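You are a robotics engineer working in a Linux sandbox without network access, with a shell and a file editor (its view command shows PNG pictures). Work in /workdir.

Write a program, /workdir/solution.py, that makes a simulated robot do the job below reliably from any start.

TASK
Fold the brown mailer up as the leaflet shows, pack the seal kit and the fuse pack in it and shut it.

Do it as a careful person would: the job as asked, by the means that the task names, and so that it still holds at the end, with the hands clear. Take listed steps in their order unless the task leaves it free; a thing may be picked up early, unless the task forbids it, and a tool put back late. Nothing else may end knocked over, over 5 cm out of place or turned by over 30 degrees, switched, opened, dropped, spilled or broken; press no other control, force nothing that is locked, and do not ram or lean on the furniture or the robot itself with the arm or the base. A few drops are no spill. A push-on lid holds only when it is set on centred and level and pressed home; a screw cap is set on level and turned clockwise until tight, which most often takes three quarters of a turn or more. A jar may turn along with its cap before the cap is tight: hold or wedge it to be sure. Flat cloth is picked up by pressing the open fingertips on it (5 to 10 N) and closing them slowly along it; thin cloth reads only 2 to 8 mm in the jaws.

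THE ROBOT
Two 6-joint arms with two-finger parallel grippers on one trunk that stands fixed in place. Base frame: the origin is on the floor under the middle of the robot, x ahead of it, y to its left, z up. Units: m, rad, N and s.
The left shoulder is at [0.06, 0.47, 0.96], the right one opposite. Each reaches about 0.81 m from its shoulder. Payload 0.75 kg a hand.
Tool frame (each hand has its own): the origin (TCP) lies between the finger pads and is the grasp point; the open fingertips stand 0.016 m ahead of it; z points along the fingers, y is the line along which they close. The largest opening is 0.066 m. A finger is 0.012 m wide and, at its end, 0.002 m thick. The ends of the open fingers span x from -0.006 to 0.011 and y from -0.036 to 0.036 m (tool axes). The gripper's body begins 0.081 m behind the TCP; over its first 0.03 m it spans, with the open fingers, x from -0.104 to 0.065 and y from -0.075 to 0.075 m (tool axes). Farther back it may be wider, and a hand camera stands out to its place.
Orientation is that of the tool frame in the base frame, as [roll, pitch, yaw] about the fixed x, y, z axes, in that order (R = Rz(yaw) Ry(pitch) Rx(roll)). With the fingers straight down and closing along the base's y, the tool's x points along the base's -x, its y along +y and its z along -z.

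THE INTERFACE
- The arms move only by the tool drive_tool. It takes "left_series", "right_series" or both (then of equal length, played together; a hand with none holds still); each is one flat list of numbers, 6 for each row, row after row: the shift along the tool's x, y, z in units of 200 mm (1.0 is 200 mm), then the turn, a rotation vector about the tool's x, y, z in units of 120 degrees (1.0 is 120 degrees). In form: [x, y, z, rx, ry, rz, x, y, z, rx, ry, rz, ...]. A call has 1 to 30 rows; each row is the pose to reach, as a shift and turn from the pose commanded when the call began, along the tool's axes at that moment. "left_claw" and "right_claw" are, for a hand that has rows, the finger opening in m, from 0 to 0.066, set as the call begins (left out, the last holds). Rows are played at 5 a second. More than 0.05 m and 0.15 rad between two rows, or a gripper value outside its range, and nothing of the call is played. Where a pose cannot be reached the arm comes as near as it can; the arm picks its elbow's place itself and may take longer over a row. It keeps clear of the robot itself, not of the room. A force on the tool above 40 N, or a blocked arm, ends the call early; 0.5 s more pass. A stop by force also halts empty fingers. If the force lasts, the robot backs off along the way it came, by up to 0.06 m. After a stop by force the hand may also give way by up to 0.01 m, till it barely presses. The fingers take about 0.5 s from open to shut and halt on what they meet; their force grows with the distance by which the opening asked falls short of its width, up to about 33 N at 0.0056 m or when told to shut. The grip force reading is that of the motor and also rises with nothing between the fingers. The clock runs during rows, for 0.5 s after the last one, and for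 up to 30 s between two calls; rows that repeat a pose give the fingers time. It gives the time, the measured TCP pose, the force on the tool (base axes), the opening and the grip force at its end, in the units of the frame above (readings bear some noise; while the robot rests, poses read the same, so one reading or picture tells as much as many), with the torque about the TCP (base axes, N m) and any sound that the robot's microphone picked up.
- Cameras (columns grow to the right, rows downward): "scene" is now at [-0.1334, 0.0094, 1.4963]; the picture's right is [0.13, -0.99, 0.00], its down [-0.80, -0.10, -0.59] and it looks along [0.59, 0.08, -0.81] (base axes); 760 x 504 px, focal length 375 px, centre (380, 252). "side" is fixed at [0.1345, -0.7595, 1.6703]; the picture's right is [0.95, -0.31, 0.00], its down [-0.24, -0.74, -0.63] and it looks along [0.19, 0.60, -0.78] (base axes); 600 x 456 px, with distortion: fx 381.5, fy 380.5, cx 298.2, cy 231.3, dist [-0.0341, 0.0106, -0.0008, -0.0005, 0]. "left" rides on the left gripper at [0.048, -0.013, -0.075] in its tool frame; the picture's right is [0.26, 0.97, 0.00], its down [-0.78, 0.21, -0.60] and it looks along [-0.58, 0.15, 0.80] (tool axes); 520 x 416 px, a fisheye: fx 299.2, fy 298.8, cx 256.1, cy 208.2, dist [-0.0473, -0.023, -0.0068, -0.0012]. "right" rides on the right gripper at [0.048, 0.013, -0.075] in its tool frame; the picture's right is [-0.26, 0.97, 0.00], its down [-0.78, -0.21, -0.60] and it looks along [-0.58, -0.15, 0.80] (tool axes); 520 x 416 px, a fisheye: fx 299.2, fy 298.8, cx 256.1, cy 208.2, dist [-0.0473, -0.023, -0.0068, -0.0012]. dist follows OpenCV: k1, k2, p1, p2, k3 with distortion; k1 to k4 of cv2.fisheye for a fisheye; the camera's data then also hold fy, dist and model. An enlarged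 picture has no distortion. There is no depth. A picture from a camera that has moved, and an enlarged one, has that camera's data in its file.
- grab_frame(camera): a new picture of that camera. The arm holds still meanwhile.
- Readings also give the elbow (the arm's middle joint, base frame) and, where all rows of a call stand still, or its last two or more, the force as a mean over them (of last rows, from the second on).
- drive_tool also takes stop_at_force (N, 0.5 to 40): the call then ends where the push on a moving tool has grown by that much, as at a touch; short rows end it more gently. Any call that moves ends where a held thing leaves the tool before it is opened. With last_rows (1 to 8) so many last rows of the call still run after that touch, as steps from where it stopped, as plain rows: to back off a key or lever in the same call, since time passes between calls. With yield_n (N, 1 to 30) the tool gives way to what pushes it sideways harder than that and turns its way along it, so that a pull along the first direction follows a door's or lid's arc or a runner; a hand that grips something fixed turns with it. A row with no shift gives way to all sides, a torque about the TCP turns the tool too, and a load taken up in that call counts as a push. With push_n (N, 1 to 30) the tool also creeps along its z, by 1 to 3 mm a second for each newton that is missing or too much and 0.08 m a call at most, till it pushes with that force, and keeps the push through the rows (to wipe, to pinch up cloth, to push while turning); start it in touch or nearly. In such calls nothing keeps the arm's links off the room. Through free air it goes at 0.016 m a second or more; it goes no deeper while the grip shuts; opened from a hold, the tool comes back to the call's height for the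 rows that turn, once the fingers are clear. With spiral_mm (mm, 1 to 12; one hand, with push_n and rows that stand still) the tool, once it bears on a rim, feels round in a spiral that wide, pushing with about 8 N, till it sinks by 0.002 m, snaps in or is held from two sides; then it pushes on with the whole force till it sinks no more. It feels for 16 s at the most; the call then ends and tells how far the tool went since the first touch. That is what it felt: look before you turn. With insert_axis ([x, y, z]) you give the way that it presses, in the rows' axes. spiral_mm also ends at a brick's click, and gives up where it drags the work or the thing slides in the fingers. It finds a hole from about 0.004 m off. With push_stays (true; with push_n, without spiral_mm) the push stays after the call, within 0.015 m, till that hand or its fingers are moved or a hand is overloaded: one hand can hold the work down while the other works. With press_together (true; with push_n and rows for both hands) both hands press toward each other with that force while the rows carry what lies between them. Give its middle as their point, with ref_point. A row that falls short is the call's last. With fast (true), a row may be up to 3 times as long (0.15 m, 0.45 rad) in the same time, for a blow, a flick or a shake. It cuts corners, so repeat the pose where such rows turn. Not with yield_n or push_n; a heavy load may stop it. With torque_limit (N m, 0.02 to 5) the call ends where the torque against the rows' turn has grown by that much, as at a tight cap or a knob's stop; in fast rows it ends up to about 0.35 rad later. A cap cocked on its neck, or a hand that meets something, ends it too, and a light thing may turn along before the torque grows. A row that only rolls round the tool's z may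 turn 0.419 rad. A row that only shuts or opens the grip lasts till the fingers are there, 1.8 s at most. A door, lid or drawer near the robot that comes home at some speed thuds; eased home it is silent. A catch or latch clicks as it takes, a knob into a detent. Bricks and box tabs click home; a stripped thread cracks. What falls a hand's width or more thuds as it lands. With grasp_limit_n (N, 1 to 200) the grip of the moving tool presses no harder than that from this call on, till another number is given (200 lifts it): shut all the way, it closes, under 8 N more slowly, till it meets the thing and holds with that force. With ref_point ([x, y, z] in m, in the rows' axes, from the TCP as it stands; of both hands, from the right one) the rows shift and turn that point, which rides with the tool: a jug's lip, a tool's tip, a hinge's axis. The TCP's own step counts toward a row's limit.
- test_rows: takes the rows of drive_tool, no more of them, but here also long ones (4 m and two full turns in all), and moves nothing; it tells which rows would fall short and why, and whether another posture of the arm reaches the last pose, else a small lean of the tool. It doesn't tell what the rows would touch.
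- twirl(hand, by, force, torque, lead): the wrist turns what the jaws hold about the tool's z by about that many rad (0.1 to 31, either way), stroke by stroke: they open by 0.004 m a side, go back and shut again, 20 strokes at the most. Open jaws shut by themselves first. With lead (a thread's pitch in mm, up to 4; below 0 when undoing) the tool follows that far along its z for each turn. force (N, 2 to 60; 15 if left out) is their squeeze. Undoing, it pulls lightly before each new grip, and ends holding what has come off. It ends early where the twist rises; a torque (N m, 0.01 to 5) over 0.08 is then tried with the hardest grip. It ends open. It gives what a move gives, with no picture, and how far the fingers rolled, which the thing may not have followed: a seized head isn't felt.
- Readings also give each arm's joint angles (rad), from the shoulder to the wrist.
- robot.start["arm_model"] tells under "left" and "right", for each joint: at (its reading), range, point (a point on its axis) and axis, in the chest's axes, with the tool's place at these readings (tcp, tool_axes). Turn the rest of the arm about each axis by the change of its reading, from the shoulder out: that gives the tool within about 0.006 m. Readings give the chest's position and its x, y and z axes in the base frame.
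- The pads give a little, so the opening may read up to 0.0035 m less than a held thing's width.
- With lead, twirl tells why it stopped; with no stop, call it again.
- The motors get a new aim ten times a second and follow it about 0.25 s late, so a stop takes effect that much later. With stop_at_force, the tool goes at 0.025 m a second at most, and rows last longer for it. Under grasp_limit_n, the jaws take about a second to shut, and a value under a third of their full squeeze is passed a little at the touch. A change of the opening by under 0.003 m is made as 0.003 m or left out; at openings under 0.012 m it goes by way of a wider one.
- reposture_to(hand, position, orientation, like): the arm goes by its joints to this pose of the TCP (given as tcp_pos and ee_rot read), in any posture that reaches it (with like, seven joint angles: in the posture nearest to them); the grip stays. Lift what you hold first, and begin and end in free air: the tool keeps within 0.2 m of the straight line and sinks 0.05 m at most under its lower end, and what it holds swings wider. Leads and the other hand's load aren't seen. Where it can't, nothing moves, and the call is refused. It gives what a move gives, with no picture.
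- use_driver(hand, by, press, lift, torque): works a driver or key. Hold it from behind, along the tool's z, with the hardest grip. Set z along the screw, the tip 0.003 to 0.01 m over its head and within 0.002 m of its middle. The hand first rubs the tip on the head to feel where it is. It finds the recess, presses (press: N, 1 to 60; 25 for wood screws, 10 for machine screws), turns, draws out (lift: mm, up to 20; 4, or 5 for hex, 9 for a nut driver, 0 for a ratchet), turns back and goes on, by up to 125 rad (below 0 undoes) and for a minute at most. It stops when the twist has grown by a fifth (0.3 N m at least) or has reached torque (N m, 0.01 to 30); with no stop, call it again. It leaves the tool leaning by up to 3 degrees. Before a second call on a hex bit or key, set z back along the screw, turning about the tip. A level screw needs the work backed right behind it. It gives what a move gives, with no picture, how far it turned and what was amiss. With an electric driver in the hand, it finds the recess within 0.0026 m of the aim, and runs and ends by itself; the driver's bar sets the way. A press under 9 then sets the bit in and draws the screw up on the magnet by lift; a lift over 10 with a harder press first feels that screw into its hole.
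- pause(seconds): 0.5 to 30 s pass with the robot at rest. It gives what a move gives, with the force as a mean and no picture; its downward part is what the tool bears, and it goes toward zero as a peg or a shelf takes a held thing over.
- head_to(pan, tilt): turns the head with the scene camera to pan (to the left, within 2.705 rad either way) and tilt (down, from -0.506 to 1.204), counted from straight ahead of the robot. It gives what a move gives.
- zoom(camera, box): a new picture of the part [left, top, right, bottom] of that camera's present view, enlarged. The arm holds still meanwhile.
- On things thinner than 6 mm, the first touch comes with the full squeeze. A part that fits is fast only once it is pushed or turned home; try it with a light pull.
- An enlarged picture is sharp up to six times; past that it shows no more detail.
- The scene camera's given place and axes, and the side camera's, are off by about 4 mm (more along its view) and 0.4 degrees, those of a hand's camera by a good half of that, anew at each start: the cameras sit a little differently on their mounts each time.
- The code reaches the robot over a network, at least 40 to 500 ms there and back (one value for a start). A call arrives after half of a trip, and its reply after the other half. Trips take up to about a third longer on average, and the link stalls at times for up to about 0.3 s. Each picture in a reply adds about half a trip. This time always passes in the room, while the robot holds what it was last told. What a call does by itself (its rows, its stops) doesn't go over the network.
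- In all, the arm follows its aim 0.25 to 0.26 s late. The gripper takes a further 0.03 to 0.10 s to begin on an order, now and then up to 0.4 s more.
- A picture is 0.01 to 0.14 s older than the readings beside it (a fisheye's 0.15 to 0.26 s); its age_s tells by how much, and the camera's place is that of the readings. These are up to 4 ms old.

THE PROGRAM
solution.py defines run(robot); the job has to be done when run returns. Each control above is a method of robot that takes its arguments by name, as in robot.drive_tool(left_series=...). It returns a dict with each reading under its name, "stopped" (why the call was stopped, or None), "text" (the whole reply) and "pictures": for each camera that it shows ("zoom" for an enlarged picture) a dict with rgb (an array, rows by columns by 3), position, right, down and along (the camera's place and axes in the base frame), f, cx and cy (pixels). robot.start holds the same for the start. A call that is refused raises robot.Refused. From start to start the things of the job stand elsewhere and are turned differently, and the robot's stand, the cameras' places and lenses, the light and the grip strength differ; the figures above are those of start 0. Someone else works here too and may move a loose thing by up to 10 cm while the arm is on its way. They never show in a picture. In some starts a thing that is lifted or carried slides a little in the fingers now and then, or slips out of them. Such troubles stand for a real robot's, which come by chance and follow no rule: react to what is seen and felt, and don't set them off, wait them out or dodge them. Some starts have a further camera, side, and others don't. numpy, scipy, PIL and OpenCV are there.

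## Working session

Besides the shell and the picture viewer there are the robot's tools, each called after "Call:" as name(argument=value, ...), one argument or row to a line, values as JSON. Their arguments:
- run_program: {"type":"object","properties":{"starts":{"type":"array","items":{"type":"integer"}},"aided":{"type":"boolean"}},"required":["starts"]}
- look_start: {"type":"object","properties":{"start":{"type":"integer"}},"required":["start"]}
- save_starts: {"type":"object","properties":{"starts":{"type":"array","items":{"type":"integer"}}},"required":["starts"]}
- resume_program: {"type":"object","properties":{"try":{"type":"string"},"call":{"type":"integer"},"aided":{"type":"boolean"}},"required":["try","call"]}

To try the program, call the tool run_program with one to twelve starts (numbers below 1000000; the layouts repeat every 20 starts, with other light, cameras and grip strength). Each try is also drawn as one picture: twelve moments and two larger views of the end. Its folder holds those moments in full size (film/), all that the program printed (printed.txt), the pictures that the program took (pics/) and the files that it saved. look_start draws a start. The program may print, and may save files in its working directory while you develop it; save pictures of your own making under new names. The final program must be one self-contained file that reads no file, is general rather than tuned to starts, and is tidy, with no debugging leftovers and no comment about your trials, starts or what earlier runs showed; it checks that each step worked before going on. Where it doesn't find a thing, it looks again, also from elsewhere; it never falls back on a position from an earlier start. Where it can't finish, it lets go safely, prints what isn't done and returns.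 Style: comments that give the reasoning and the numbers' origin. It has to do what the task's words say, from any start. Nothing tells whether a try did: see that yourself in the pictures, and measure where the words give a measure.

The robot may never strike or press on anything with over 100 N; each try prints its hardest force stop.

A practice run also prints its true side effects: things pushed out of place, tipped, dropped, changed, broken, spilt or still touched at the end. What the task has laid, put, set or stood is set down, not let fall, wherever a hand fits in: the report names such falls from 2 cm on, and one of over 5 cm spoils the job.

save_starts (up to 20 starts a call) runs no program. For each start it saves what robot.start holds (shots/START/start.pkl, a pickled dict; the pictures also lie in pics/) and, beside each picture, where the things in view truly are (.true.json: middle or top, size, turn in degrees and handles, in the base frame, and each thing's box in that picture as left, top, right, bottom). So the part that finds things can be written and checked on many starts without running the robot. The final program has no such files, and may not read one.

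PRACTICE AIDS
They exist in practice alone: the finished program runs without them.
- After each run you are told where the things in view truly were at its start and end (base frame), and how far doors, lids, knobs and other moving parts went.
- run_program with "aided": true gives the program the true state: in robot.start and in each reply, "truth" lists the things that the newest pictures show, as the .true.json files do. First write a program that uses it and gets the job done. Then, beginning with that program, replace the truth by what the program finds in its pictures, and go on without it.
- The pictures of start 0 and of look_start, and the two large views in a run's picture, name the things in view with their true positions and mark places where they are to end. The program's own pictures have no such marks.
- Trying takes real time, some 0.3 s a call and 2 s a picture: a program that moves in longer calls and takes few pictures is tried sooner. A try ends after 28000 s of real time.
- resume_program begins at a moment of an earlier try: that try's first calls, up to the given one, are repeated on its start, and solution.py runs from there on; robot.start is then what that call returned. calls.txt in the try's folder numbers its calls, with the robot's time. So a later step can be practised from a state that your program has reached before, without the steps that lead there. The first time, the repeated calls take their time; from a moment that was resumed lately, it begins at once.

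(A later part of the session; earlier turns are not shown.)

```bash
cd /workdir && ls && wc -l src/*.py *.py
```

```text
att.py
bak
dev.py
dry.py
e1.py
e2.py
err.py
fit0.py
ident.py
kin.py
last.sh
lib0.py
lib1.py
loc.py
mont.py
over.py
pics
real.py
runs
setst.py
shots
sim.py
solution.py
src
start0
tmp
    42 src/a_base.py
   188 src/b_arm.py
    57 src/c_mailer.py
   296 src/f_job.py
    91 src/g_lid.py
     5 att.py
    43 dev.py
    40 dry.py
    21 e1.py
    32 e2.py
    17 err.py
    46 fit0.py
    25 ident.py
    24 kin.py
    72 lib0.py
   118 lib1.py
    21 loc.py
    15 mont.py
    40 over.py
    34 real.py
    11 setst.py
   184 sim.py
   742 solution.py
  2164 total
```

```bash
cd /workdir && cat src/a_base.py src/b_arm.py src/c_mailer.py
```

```text
"""Fold the brown mailer as the leaflet shows, pack the seal kit and the fuse pack, and shut it."""
import cv2
import numpy as np
from scipy.spatial.transform import Rotation

# Lengths are in mm and angles in degrees throughout, except for joint angles (rad) and for what
# goes to or comes from the robot (m, rad).
TABLE = 740.0
SIDE = {'left': 1, 'right': -1}
OTHER = {'left': 'right', 'right': 'left'}
X, Y, Z = np.eye(3)


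class Failed(Exception):
    """A step that cannot be finished."""


def sin(a):
    return np.sin(np.radians(a))


def cos(a):
    return np.cos(np.radians(a))


def unit(v):
    v = np.asarray(v, float)
    return v / (np.linalg.norm(v, axis=-1, keepdims=True) + 1e-12)


def rot(axis, angle):
    """Rotation matrix about a unit axis."""
    x, y, z = axis
    K = np.array([[0, -z, y], [z, 0, -x], [-y, x, 0]])
    return np.eye(3) + sin(angle) * K + (1 - cos(angle)) * K @ K


def steps(first, last, most):
    """Evenly spaced values from first to last, at most so far apart."""
    return np.linspace(first, last, int(np.ceil(abs(last - first) / most)) + 1)


# ---------------------------------------------------------------------------------------------
# The arms
# ---------------------------------------------------------------------------------------------
# Link lengths as in robot.start["arm_model"]. Poses are those of the point between the
# fingertips, which stands TIP ahead of the TCP, since all folding is done with the very tips.
UPPER_X, UPPER_Z, FOREARM, HAND, TIP = 59.55, 300.0, 300.0, 216.0, 16.0
Q_MIN = np.array([-3.05, -1.81, 0.27, -3.05, -1.83, -3.05])
Q_MAX = np.array([3.05, 1.21, 3.05, 3.05, 2.18, 3.05])
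OPEN = 66.0
ROWS_PER_S = 5
DOWN = np.diag([-1.0, 1.0, -1.0])
# The joints, identified from command minus reading: the lag from dry friction (rad), the sag
# (rad for each mm of the hand's lever about the joint) and the stiffness (N mm/rad).
FRICTION = np.array([2.7, 14.0, 6.0, 2.5, 3.0, 2.5]) * 1e-3
SAG = np.array([0, 41, 27, 65, 35, 0]) * 1e-6
STIFFNESS = np.array([65, 250, 250, 40, 55, 20]) * 1e3


def shoulder(hand):
    return np.array([60.0, 470.0 * SIDE[hand], 960.0])


def chain(hand, q):
    """Fingertip position, tool axes, and each joint's axis and a point on it."""
    a = np.degrees(q)
    waist = rot(Z, a[0])
    elbow = shoulder(hand) + waist @ rot(Y, a[1]) @ [UPPER_X, 0, UPPER_Z]
    fore = waist @ rot(Y, a[1] + a[2]) @ rot(Z, a[3])
    wrist = elbow + FOREARM * fore[:, 2]
    R = fore @ rot(Y, a[4]) @ rot(Z, a[5])
    axes = np.array([Z, waist[:, 1], waist[:, 1], fore[:, 2], fore[:, 1], R[:, 2]])
    points = np.array([shoulder(hand), shoulder(hand), elbow, wrist, wrist, wrist])
    return wrist + HAND * R[:, 2], R, axes, points


def solve(hand, p, R, near=None):
    """Joint angles for a pose, elbow up; with near, the wrist posture closest to those angles."""
    d = p - HAND * R[:, 2] - shoulder(hand)
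    upper, bent, reach = np.hypot(UPPER_X, UPPER_Z), np.arctan2(UPPER_X, UPPER_Z), np.linalg.norm(d)
    rise = np.arccos(np.clip((upper**2 + reach**2 - FOREARM**2) / (2 * upper * reach), -1, 1))
    bend = np.arccos(np.clip((reach**2 - upper**2 - FOREARM**2) / (2 * upper * FOREARM), -1, 1))
    arm = [np.arctan2(d[1], d[0]), np.arctan2(np.hypot(d[0], d[1]), d[2]) - rise - bent, bend + bent]
    M = (rot(Z, np.degrees(arm[0])) @ rot(Y, np.degrees(arm[1] + arm[2]))).T @ R
    both = [np.array(arm + [np.arctan2(s * M[1, 2], s * M[0, 2]), s * np.arccos(np.clip(M[2, 2], -1, 1)),
                            np.arctan2(s * M[2, 1], -s * M[2, 0])]) for s in (1, -1)]
    if near is None:
        return both[0]
    return near + min(((q - near + np.pi) % (2 * np.pi) - np.pi for q in both), key=lambda d: abs(d).sum())


def step_between(hand, first, last):
    """The TCP's shift and turn from one set of joint angles to another, in the first one's tool axes."""
    (p0, R0), (p, R) = chain(hand, first)[:2], chain(hand, last)[:2]
    return (p - p0 - TIP * (R[:, 2] - R0[:, 2])) @ R0, Rotation.from_matrix(R0.T @ R).as_rotvec(degrees=True)


class Arm:
    """One arm's state. True joint angles are the readings plus a constant offset."""

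    def __init__(self, hand, reply):
        self.hand = hand
        self.offset = np.zeros(6)
        self.sense = np.zeros(6)
        self.read(reply)
        self.adopt(self.reading)

    def read(self, reply):
        s = -SIDE[self.hand]
        rough = np.array(reply[self.hand + '_joint angles'])[[0, 1, 3, 4, 5, 6]] * [s, 1, 1, s, 1, s]
        R = Rotation.from_euler('xyz', reply[self.hand + '_ee_rot']).as_matrix()
        self.reading = solve(self.hand, 1000 * np.array(reply[self.hand + '_tcp_pos']) + TIP * R[:, 2], R, rough)
        self.width = 1000 * reply[self.hand + '_gripper_width']

    def adopt(self, command):
        """Take over a command that the robot has set by itself."""
        self.command, self.goal, self.force = command, self.reading, np.zeros(3)

    def pose(self):
        return chain(self.hand, self.reading + self.offset)[:2]

    def aim(self):
        return chain(self.hand, self.goal + self.offset)[:2]

    def lead(self, q, force):
        """The command that brings the soft joints to q and has the fingertips push with a force."""
        self.sense = np.clip(self.sense + (q - self.goal) / 0.001, -1, 1)
        self.goal, self.force = q, force
        tip, R, axes, points = chain(self.hand, q)
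        lever = np.cross(axes, points[3] + 100 * R[:, 2] - points)[:, 2]
        return q + SAG * lever + FRICTION * self.sense + np.cross(axes, tip - points) @ force / STIFFNESS


class Arms:
    """Moves the fingertips through true poses, making up for offsets, friction and sag."""

    def __init__(self, robot):
        self.robot = robot
        self.arm = {hand: Arm(hand, robot.start) for hand in SIDE}

    def __getitem__(self, hand):
        return self.arm[hand]

    def note(self, reply):
        for arm in self.arm.values():
            arm.read(reply)
        return reply

    def wait(self, seconds):
        self.note(self.robot.pause(seconds=seconds))

    def reposture(self, hand, p, R):
        """Go to a pose by the robot's own path; this also makes its command known exactly."""
        q, s = solve(hand, p, R), -SIDE[hand]
        self.note(self.robot.reposture_to(
            hand=hand, position=((p - TIP * R[:, 2]) / 1000).tolist(),
            orientation=Rotation.from_matrix(R).as_euler('xyz').tolist(),
            like=np.insert(q * [s, 1, 1, s, 1, s], 2, 0).tolist()))
        self.arm[hand].adopt(q)

    def plan(self, paths, speed, swing):
        """Rows of (joint angles, force) for each hand, through its waypoints (p, R[, force])."""
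        rows = {hand: [(self.arm[hand].goal, self.arm[hand].force)] for hand in paths}
        count = max(map(len, paths.values()))
        for i in range(count):
            legs, n = {}, 1
            for hand, path in paths.items():
                offset = self.arm[hand].offset
                p, R, force = (*path[min(i, len(path) - 1)], np.zeros(3))[:3]
                q0, force0 = rows[hand][-1]
                p0, R0 = chain(hand, q0 + offset)[:2]
                turn, dq = Rotation.from_matrix(R0.T @ R).as_rotvec(), solve(hand, p, R) - offset - q0
                legs[hand] = p0, p - p0, R0, turn, q0, dq, force0, force - force0
                n = max(n, np.linalg.norm(p - p0) * ROWS_PER_S / speed, np.linalg.norm(force - force0) / 6,
                        abs(dq).max() / 0.25 if i in swing else np.linalg.norm(turn) / 0.12)
            n = int(np.ceil(n - 1e-3))
            times = [(k + 1) / n for k in range(n)]
            if i == count - 1 and speed > 45:
                times[-1:] = [1 - 0.25 / n, 1]  # ease in, or the soft joints overshoot
            for hand, (p0, dp, R0, turn, q0, dq, force0, dforce) in legs.items():
                offset = self.arm[hand].offset
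                for t in times:
                    R = R0 @ Rotation.from_rotvec(turn * t).as_matrix()
                    q = q0 + dq * t if i in swing else solve(hand, p0 + dp * t, R, rows[hand][-1][0] + offset) - offset
                    if (q < Q_MIN).any() or (q > Q_MAX).any():
                        raise Failed('a pose is out of the %s arm\'s reach' % hand + str((i, q.round(2))))
                    rows[hand].append((q, force0 + dforce * t))
        return {hand: r[1:] for hand, r in rows.items()}

    def move(self, paths, speed=120, swing=(), claws=None, dwell=0, **options):
        """Follow the waypoints in straight lines; the legs listed in swing go by the joints."""
        rows = self.plan(paths, speed, swing)
        commands = [{hand: self.arm[hand].command for hand in rows}]
        for row in zip(*(r + r[-1:] * dwell for r in rows.values())):
            last, new = commands[-1], {hand: self.arm[hand].lead(*step) for hand, step in zip(rows, row)}
            # A row may go 50 mm and 8.6 degrees, a fast one farther.
            size = np.max([np.linalg.norm(step_between(hand, last[hand], new[hand]), axis=1) for hand in rows], axis=0)
            parts = steps(0, 1, 1 / max(1, *size / ((80, 18) if swing else (48, 8))))[1:]
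            commands += [{hand: last[hand] + t * (new[hand] - last[hand]) for hand in rows} for t in parts]
        for first in range(1, len(commands), 30):
            call = dict(options, fast=bool(swing), **{hand + '_claw': w / 1000 for hand, w in (claws or {}).items()})
            for hand in rows:
                series = [step_between(hand, self.arm[hand].command, c[hand]) for c in commands[first:first + 30]]
                call[hand + '_series'] = (np.array(series) / [[200], [120]]).ravel().tolist()
                self.arm[hand].command = commands[first:first + 30][-1][hand]
            reply = self.note(self.robot.drive_tool(**call))
            if reply['stopped']:
                for arm in self.arm.values():
                    arm.adopt(arm.reading)
                raise Failed(reply['stopped'])
            if any('out of reach' in key for key in reply):
                raise Failed('an arm fell short of its pose')

    def grip(self, hand, width, **options):
        """Set the opening with the hand at rest."""
        self.move({hand: [(*self.arm[hand].aim(), self.arm[hand].force)]}, claws={hand: width}, **options)

    def insist(self, hand, most):
        """Push harder, with at most so many N, till the fingertips are where they were sent."""
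        arm = self.arm[hand]
        for _ in range(3):
            p, R, axes, points = chain(hand, arm.goal + arm.offset)
            miss, lever = p - arm.pose()[0], np.cross(axes, p - points)
            if np.linalg.norm(miss) < 2:
                break
            force = arm.force + np.linalg.solve(lever.T / STIFFNESS @ lever, miss)
            self.move({hand: [(p, R, force * min(1, most / np.linalg.norm(force)))]}, dwell=1)


# ---------------------------------------------------------------------------------------------
# The mailer
# ---------------------------------------------------------------------------------------------
# Its frame: u from the middle of the floor toward the lid, v to the left, w up from the table.
# The panels were measured on rectified pictures of the flat blank. Each has its parent, the way
# it points when flat, its crease's distance from the middle, and its outline, whose last side is
# the crease. A fold angle is 0 when flat and 90 in the finished box.
THICK = 2.8
WALL, END, SIDE_WALL, HEIGHT, LID, WING = 59.0, 95.0, 98.2, 63.0, 114.5, 87.0
EAR_OUTLINE = [(62, 95), (62, 146), (66, 150), (104, 150), (117.5, 125), (120, 95)]
WING_OUTLINE = [(123.5, 87), (125, 96), (130, 106), (138, 115), (148, 124), (160, 133), (173, 140.5),
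                (211, 140.5), (229.5, 87)]
TUCK_HALF = [(236.5, 81.5), (270.5, 81.5), (279, 80), (286, 75), (291, 68), (292.5, 59.5)]


def blank_panels():
    def band(u0, u1, v):
        return [(u0, v), (u1, v), (u1, -v), (u0, -v)]

    panels = {'floor': (None, X, 0, band(-WALL, WALL, SIDE_WALL)),
              'front': ('floor', -X, WALL, band(-WALL, -122, END)),
              'back': ('floor', X, WALL, band(WALL, 122, END)),
              'lid': ('back', X, 122, band(122, 236.5, WING)),
              'tuck': ('lid', X, 236.5, TUCK_HALF + [(u, -v) for u, v in TUCK_HALF[::-1]])}
    for side, s in SIDE.items():
        for name, parent, outline in (
                ('front ear', 'front', [(-u, v) for u, v in EAR_OUTLINE]),
                ('back ear', 'back', EAR_OUTLINE),
                ('wing', 'lid', WING_OUTLINE),
                ('outer', 'floor', np.fliplr(band(SIDE_WALL, 161.3, 60.5))),
                ('top', side + ' outer', np.fliplr(band(161.3, 168.1, 56.5))),
                ('inner', side + ' top', [(56, 168.1), (53.5, 229), (-53.5, 229), (-56, 168.1)])):
            panels[side + ' ' + name] = (parent, s * Y, outline[0][1], np.array(outline) * [1, s])
    return {name: (parent, way, crease, np.array(outline, float))
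            for name, (parent, way, crease, outline) in panels.items()}


PANELS = blank_panels()


def spring(name, angle):
    """The moment (N mm) with which a fresh crease resists; about 45 % of a fold is elastic."""
    outline = PANELS[name][3]
    return np.linalg.norm(outline[0] - outline[-1]) * np.radians(0.45 * angle + 7)


def placements(state):
    """For each panel, the rotation and shift that take its flat (u, v, w) to the base frame."""
    placed = {'floor': (rot(Z, state['yaw']), np.array([state['x'], state['y'], TABLE]))}
    for name, (parent, way, crease, _) in PANELS.items():
        if parent:
            R, t = placed[parent]
            fold, pivot = rot((way[1], -way[0], 0), state[name]), way * crease + Z * THICK / 2
            placed[name] = R @ fold, t + R @ (pivot - fold @ pivot)
    return placed
```

```bash
cd /workdir && cat src/f_job.py
```

```text
# ---------------------------------------------------------------------------------------------
# The job
# ---------------------------------------------------------------------------------------------
# Hand poses are written for the left hand in the mailer's frame and mirrored for the right.
# In DOWN the jaws close along v and the gripper's bulky side faces the lid; in TURNED it faces
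# the robot.
TURNED = rot(Z, 180) @ DOWN
SLANT = rot(Z, 50) @ DOWN
ACROSS = rot(Z, 90) @ DOWN
ALONG = rot(Z, -90) @ DOWN
ASKEW = rot(Z, -150) @ DOWN
WAY = {'back': 1, 'front': -1}
FACING = {'back': TURNED, 'front': DOWN}
HOLD = 17
# Where the mailer is folded: both arms reach all round it, clear of the deck and the leaflet.
FIRST_PLACE = {'x': 298.0, 'y': 0.0, 'yaw': 0.0}
WORK_PLACE = {'x': 410.0, 'y': 0.0, 'yaw': 0.0}


def outward(angle, A=TURNED):
    """The attitude A with the hand's body leaning out to its own side."""
    return rot(X, -angle) @ A


def nearward(angle, A=DOWN):
    """The attitude A with the hand's body leaning toward the robot."""
    return rot(Y, -angle) @ A


def on_lid(lean, along, v, inward=0):
    """A point that rides with the lid, which leans so far from upright toward shut."""
    return nearward(lean, np.array([-inward, v, along])) + [WALL + 1, 0, HEIGHT + THICK / 2]


class Job:
    def __init__(self, robot):
        self.robot = robot
        self.arms = Arms(robot)
        self.state = {}

    def at(self, hand, point, A, shift=0, force=(0, 0, 0), state=None):
        """A waypoint; the middle between the fingertips is shifted from the point along the jaws."""
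        state, mirror = state or self.state, np.diag([1, SIDE[hand], 1])
        F = rot(Z, state['yaw']) @ mirror
        return F @ (point + A[:, 1] * shift) + [state['x'], state['y'], TABLE], F @ A @ mirror, F @ force

    def tip(self, hand, shift=0):
        """Where the point of such a waypoint has got to."""
        p, R = self.arms[hand].pose()
        p = p - R[:, 1] * shift * SIDE[hand] - [self.state['x'], self.state['y'], TABLE]
        return p @ rot(Z, self.state['yaw']) * [1, SIDE[hand], 1]

    def go(self, hand, *path, claw=None, **options):
        """Move one hand. If the other one holds the mailer down, it braces against the push."""
        paths, holder = {hand: path}, self.arms[OTHER[hand]]
        if holder.force[2] <= -HOLD:
            paths[holder.hand] = [(*holder.aim(), (*way, 0 * Z)[2] * [-0.7, -0.7, 0] - HOLD * Z) for way in path]
        self.arms.move(paths, claws=None if claw is None else {hand: claw}, **options)

    def within_reach(self, hand, p, R):
        """R, leant toward the shoulder as far as is needed to reach p with the elbow well bent."""
        across = unit(np.cross(p - shoulder(hand), Z))
        for lean in range(0, 60, 2):
            leant = rot(across, lean) @ R
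            if np.linalg.norm(p - HAND * leant[:, 2] - shoulder(hand)) < 575:
                break
        return leant

    def hold_down(self, hand, u, v, A):
        """Press the floor on the table with the shut fingertips."""
        p, R, _ = self.at(hand, (u, v, THICK + 2), A)
        R = self.within_reach(hand, p, R)
        self.go(hand, (p + 80 * Z, R), (p + 6 * Z, R), swing=[0], claw=0, speed=180)
        self.go(hand, (p + Z, R), (p, R, -HOLD * Z), speed=12)

    def withdraw(self, hand, back=0, up=0):
        """Draw back along the fingers, then go up."""
        p, R = self.arms[hand].aim()
        p = p - back * R[:, 2]
        return [(p + min(up, 3) * Z, R), (p + up * Z, R)]

    def park(self, hand, back=0, up=0):
        way = self.withdraw(hand, back, up)
        self.go(hand, *way, (np.array([380, 290 * SIDE[hand], TABLE + 130]), way[-1][1]), speed=200)

    def pry(self, hand, A, finger, hinge, way, radius, angle, dwell=0):
        """Lift a flat flap by friction: push on its edge toward its crease and rise along its arc."""
        hinge, shift = np.array(hinge, float), -finger * OPEN / 2
        edge = hinge + way * radius

        def to(point, inward=0, down=0):
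            return self.at(hand, point, A, shift, -inward * way - down * Z)

        self.go(hand, to(edge + 7 * way + 70 * Z), to(edge + 7 * way + 5 * Z), swing=[0], claw=OPEN, speed=180)
        self.go(hand, to(edge + 6 * way - Z, 0, 5), speed=12)
        edge[2] = self.tip(hand, shift)[2]
        self.go(hand, to(edge + 6 * way, 0, 1), to(edge, 1, 1), to(edge, 4, 1), to(edge, 8, 1), to(edge, 8, 4), speed=10)
        edge = self.tip(hand, shift)
        self.go(hand, *[to(edge + z * Z, 8) for z in (0, 0.3, 0.6, 1, 2)],
                *[to(edge + radius * (way * (cos(a) - 1) + Z * sin(a)), 8 * cos(a)) for a in steps(0, angle, 230 / radius)[1:]], speed=21, dwell=dwell)
        reached = self.tip(hand, shift)
        self.tell('  z0 %.1f dz %.1f short %.1f' % (edge[2], reached[2] - edge[2], radius - np.hypot((reached - edge) @ way + radius, reached[2] - edge[2])))
        self.go(hand, to(edge + 15 * way + radius * sin(angle) * Z), speed=45)

    def slide_blank(self):
        """Clamp the flat blank between two fingertips at the ends of its back ears, and slide it."""
        def clamp(state, gap, height, squeeze=0, load=0):
            way = {}
            for hand in SIDE:
                point = (78, 150 + gap, height)
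                p, _, force = self.at(hand, point, DOWN, force=(0, -squeeze, -load), state=state)
                R = self.at(hand, point, outward(8, DOWN), state=dict(state, yaw=state['yaw'] / 2))[1]
                R = self.within_reach(hand, p - SIDE[hand] * R[:, 1] * OPEN / 2, R)
                way[hand] = p - SIDE[hand] * R[:, 1] * OPEN / 2, R, force
            return way

        def both(*ways, **options):
            self.arms.move({hand: [way[hand] for way in ways] for hand in SIDE}, **options)

        path = [{k: self.state[k] + t * (FIRST_PLACE[k] - self.state[k]) for k in FIRST_PLACE} for t in steps(0, 1, 0.34)]
        both(clamp(path[0], 10, 80), clamp(path[0], 10, 7), swing=[0], claws={hand: OPEN for hand in SIDE}, speed=180)
        both(clamp(path[0], 8, 0, 0, 1), clamp(path[0], 0, 0, 3, 1), clamp(path[0], 0, 0, 7, 1), speed=12)
        both(*[clamp(here, -0.5, 7, 7) for here in path], speed=44)
        both(clamp(FIRST_PLACE, 0, 5, 3), clamp(FIRST_PLACE, 10, 5), clamp(FIRST_PLACE, 12, 50), speed=60)

    def on_ear(self, hand, wall, angle, width=THICK, push=0, out=25, state=None, down=0):
        """Jaws round an ear, one fingertip behind the card, with its wall at an angle."""
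        way = WAY[wall]
        tilt = np.interp(angle, [14, 30, 105, 148, 175], [42, 30, -14, -28, -44])
        rise = np.interp(angle, [14, 50, 75, 105, 148, 175], [8, 36, 38, 36, 28, 22])
        fold = rot(Y, -way * angle)
        A = fold @ rot(Z, -way * rise) @ outward(90 - tilt, FACING[wall])
        point = fold @ [way * 45, END + out * cos(tilt), out * sin(tilt) - THICK / 2]
        return self.at(hand, point + [way * WALL, 0, THICK / 2], A, way * width / 2, fold[:, 2] * push - down * Z, state)

    def slide(self):
        self.slide_blank()
        self.look('slid')

    def take_ear(self, hand, wall):
        way = WAY[wall]
        self.pry(hand, outward(10, FACING[wall]), -way, (way * 80, END, 0), Y, 55, 35)
        self.look('pried')

        def ramp(u, v, w):
            return self.at(hand, (way * u, v, w), outward(48, FACING[wall]), way * 20)

        self.go(hand, ramp(94, 175, 30), ramp(94, 160, 4), claw=40, swing=[0])
        self.go(hand, ramp(94, 140, 4), ramp(98, 124, 12), self.on_ear(hand, wall, 0, 40), speed=35)
        self.go(hand, self.on_ear(hand, wall, 0, 14), claw=14)
        self.go(hand, self.on_ear(hand, wall, 0))
        self.look('under')
        self.arms.grip(hand, 0)

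    def overfold(self, hand, wall):
        self.go(hand, *[self.on_ear(hand, wall, a, push=spring(wall, a) / 38) for a in steps(14, 130, 12)], speed=60)
        self.tell('past')
        self.go(hand, self.on_ear(hand, wall, 140, push=8), self.on_ear(hand, wall, 152, push=11), speed=30)
        self.tell('pushed')
        self.arms.insist(hand, 17)
        self.tell('insisted')
        self.arms.wait(12)
        self.look('over')
        self.go(hand, *[self.on_ear(hand, wall, a, push=(a - 84) / 12) for a in steps(140, 84, 15)], speed=60)
        self.arms.grip(hand, 20)
        self.go(hand, self.on_ear(hand, wall, 84, out=85))

    def raise_back(self, hand='left'):
        holder = OTHER[hand]
        self.go(holder, self.at(holder, (40, 170, 120), outward(10)), swing=[0], speed=200)
        self.hold_down(holder, -44, -35, outward(8))
        self.take_ear(hand, 'back')
        self.overfold(hand, 'back')
        self.look('back')

    def tow(self, hand='right'):
        A = nearward(20, TURNED)
        self.go(hand, *self.withdraw(hand, up=20), self.at(hand, (35, 0, 30), TURNED), self.at(hand, (46, 0, 14), A), claw=OPEN)
        self.go(hand, self.at(hand, (52, 0, 12), A), self.at(hand, (52, 0, 12), A, state=WORK_PLACE), speed=60)
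        self.go(hand, *self.withdraw(hand, back=30))
        self.look('towed')

    def raise_front(self, hand='left'):
        holder = OTHER[hand]
        self.go(holder, self.at(holder, (-40, 220, 110), nearward(10)), self.at(holder, (0, 170, 100), outward(20)), swing=[0, 1], speed=200)
        self.hold_down(holder, 27, -25, nearward(8, outward(20)))
        self.go(hand, self.at(hand, (0, 230, 100), outward(10, rot(Z, -60) @ DOWN)), swing=[0], speed=200)
        self.take_ear(hand, 'front')
        self.overfold(hand, 'front')
        self.look('front')

    def fold_ears(self, hand='left', last=128, dwell=5):
        """Push each ear round from outside with the shut fingertips."""
        A = outward(54, rot(Z, 20) @ DOWN)
        self.go(hand, self.at(hand, (0, 290, 130), DOWN), swing=[0], speed=200)
        for wall, way in (('back', 1), ('front', -1)):
            ear, tilt = '%s %s ear' % (hand, wall), rot(Y, way * (90 - self.state[wall]))

            def behind(angle, r=30, push=0):
                along, normal = tilt @ [-way * sin(angle), cos(angle), 0], tilt @ [-way * cos(angle), -sin(angle), 0]
                point = [way * WALL, END, 0] + tilt @ Z * 28 + r * along - np.interp(angle, [0, 90], [8, 3]) * normal
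                return self.at(hand, point, rot(Z, way * np.interp(angle, [110, 160], [0, 14])) @ A, force=normal * push)

            first = min(self.state[ear], 0) - 15
            self.go(hand, self.at(hand, (0, 200, 60), A), self.at(hand, (way * 90, 170, 32), A), swing=[0], claw=0, speed=180)
            self.go(hand, behind(first, 66), behind(first, 38), *[behind(a, 30, spring(ear, max(a, 0)) / 30) for a in steps(first, last, 15)[1:]], speed=50, dwell=dwell)
            self.look('ear')
            self.go(hand, behind(90, 30, 0.5), behind(70, 45), behind(50, 75))
            self.look('left')

    def hold1(self):
        self.hold_down('right', 0, 40, nearward(4, outward(25, ASKEW)))

    def lift_side(self, hand='left'):
        self.pry(hand, outward(10, DOWN), 1, (0, 164, 0), Y, 65, 48, dwell=5)
        self.look('pried')

        def to(v, z, lean, shift):
            return self.at(hand, (0, v, z), nearward(max(0, 16 - lean / 2), outward(lean, DOWN)), -shift)

        self.go(hand, to(245, 25, 48, 20), to(238, 4, 48, 20), claw=40, swing=[0])
        self.go(hand, to(210, 4, 48, 20), to(195, 20, 48, 20), speed=40)
        self.look('under')
        self.go(hand, *[to(SIDE_WALL + r * cos(a), r * sin(a), lean, 20)
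                        for a, r, lean in ((25, 88, 45), (45, 75, 32), (65, 62, 20), (80, 56, 12), (90, 56, 8))], speed=80, dwell=10)
        self.look('up')
        self.go(hand, to(125, 55, 15, 20), to(160, 110, 25, 20), to(200, 120, 25, 20), to(250, 90, 25, 20))
        self.look('free')

    def over_side(self, hand, v, z, lean, shift, push=0, down=0):
        return self.at(hand, (-8, v, z), nearward(11, outward(lean, DOWN)), -shift, (0, -push, -down))

    def sweep(self, hand='left'):
        def to(*a):
            return self.over_side(hand, *a)

        self.go(hand, to(205, 50, 30, -33), claw=OPEN)
        self.go(hand, to(150, 55, 30, -33), to(120, 75, 30, -33, 1), to(100, 84, 25, -33, 1.5), speed=70)
        self.look('upright')
        self.go(hand, to(80, 86, 22, -33, 1.5), to(62, 78, 20, -33, 1.5, 1), to(52, 68, 18, -33, 1, 1), speed=50)
        self.look('over')
        self.go(hand, to(56, 64, 18, -25, 0, 1), claw=50, speed=40)
        self.look('held')

    def square(self, hand='right'):
        for wall, v, lean in (('front', 80, 15), ('back', 117, 48)):
            way, ear = WAY[wall], self.state['%s %s ear' % (hand, wall)] * (v > END)

            def to(angle, back=0, pull=0, down=0):
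                tilt = rot(Y, way * (90 - angle)) @ rot(Z, way * ear)
                A = rot(Y, -way * (5 + (90 - angle) / 4)) @ tilt @ outward(lean, rot(Z, -90) @ DOWN)
                return self.at(hand, [way * WALL, END, THICK / 2] + tilt @ [0, v - END, 44] - back * A[:, 2], A, force=(-way * pull, 0, -down))

            now = self.state[wall]
            if wall == 'front':
                self.go(hand, *self.withdraw(hand, up=30), self.at(hand, (0, 110, 90), outward(15, ASKEW)))
            self.go(hand, to(now, 50), to(now), swing=[0], claw=30, speed=150)
            self.arms.grip(hand, 0)
            self.go(hand, to(now, 0, 0, 12), to(86, 0, 1.5, 12), speed=25, dwell=2)
            self.look('pulled')
            if wall == 'front':
                self.go(hand, to(88, 0, 1))
                self.arms.grip(hand, 30)
                self.go(hand, to(88, 45))
                self.look('let')

    def roll_in(self, hand='left'):
        def to(*a):
            return self.over_side(hand, *a)

        helper = OTHER[hand]
        self.go(hand, to(52, 58, 12, -25, 0, 1), to(52, 38, 0, -25, 0, 2), to(55, 29, -9, -25, 0, 2), speed=30)
        self.look('down')
        self.go(helper, self.arms[helper].aim())
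        if self.arms[helper].width > 1:
            self.arms.grip(helper, 30)
        self.go(helper, *self.withdraw(helper, back=60, up=60))
        self.arms.grip(hand, 32)
        self.go(hand, to(69, 20, -9, -16, 0, 1), speed=30)
        self.arms.grip(hand, 0)
        self.look('pinched')
        self.arms.grip(hand, 0, grasp_limit_n=5)
        p, R = self.arms[hand].pose()[0], self.arms[hand].aim()[1]
        self.go(hand, (p, R), (p - 2 * Z, R, -6 * Z), (p - 4 * Z, R, -12 * Z), speed=10, dwell=2)
        self.go(hand, (p - 4 * Z, R))
        self.arms.grip(hand, 40, grasp_limit_n=200)
        self.go(hand, *self.withdraw(hand, up=75))
        self.look('locked')

    def side2(self, hand='right'):
        self.hold_down(OTHER[hand], -5, 35, nearward(4, outward(14, ASKEW)))
        self.fold_ears(hand, 158, 25)
        self.lift_side(hand)
        self.sweep(hand)
        self.go(OTHER[hand], *self.withdraw(OTHER[hand], up=20), self.at(OTHER[hand], (0, 70, 85), outward(14, ASKEW)), self.at(OTHER[hand], (0, 160, 90), outward(14, ASKEW)))
        self.roll_in(hand)
```

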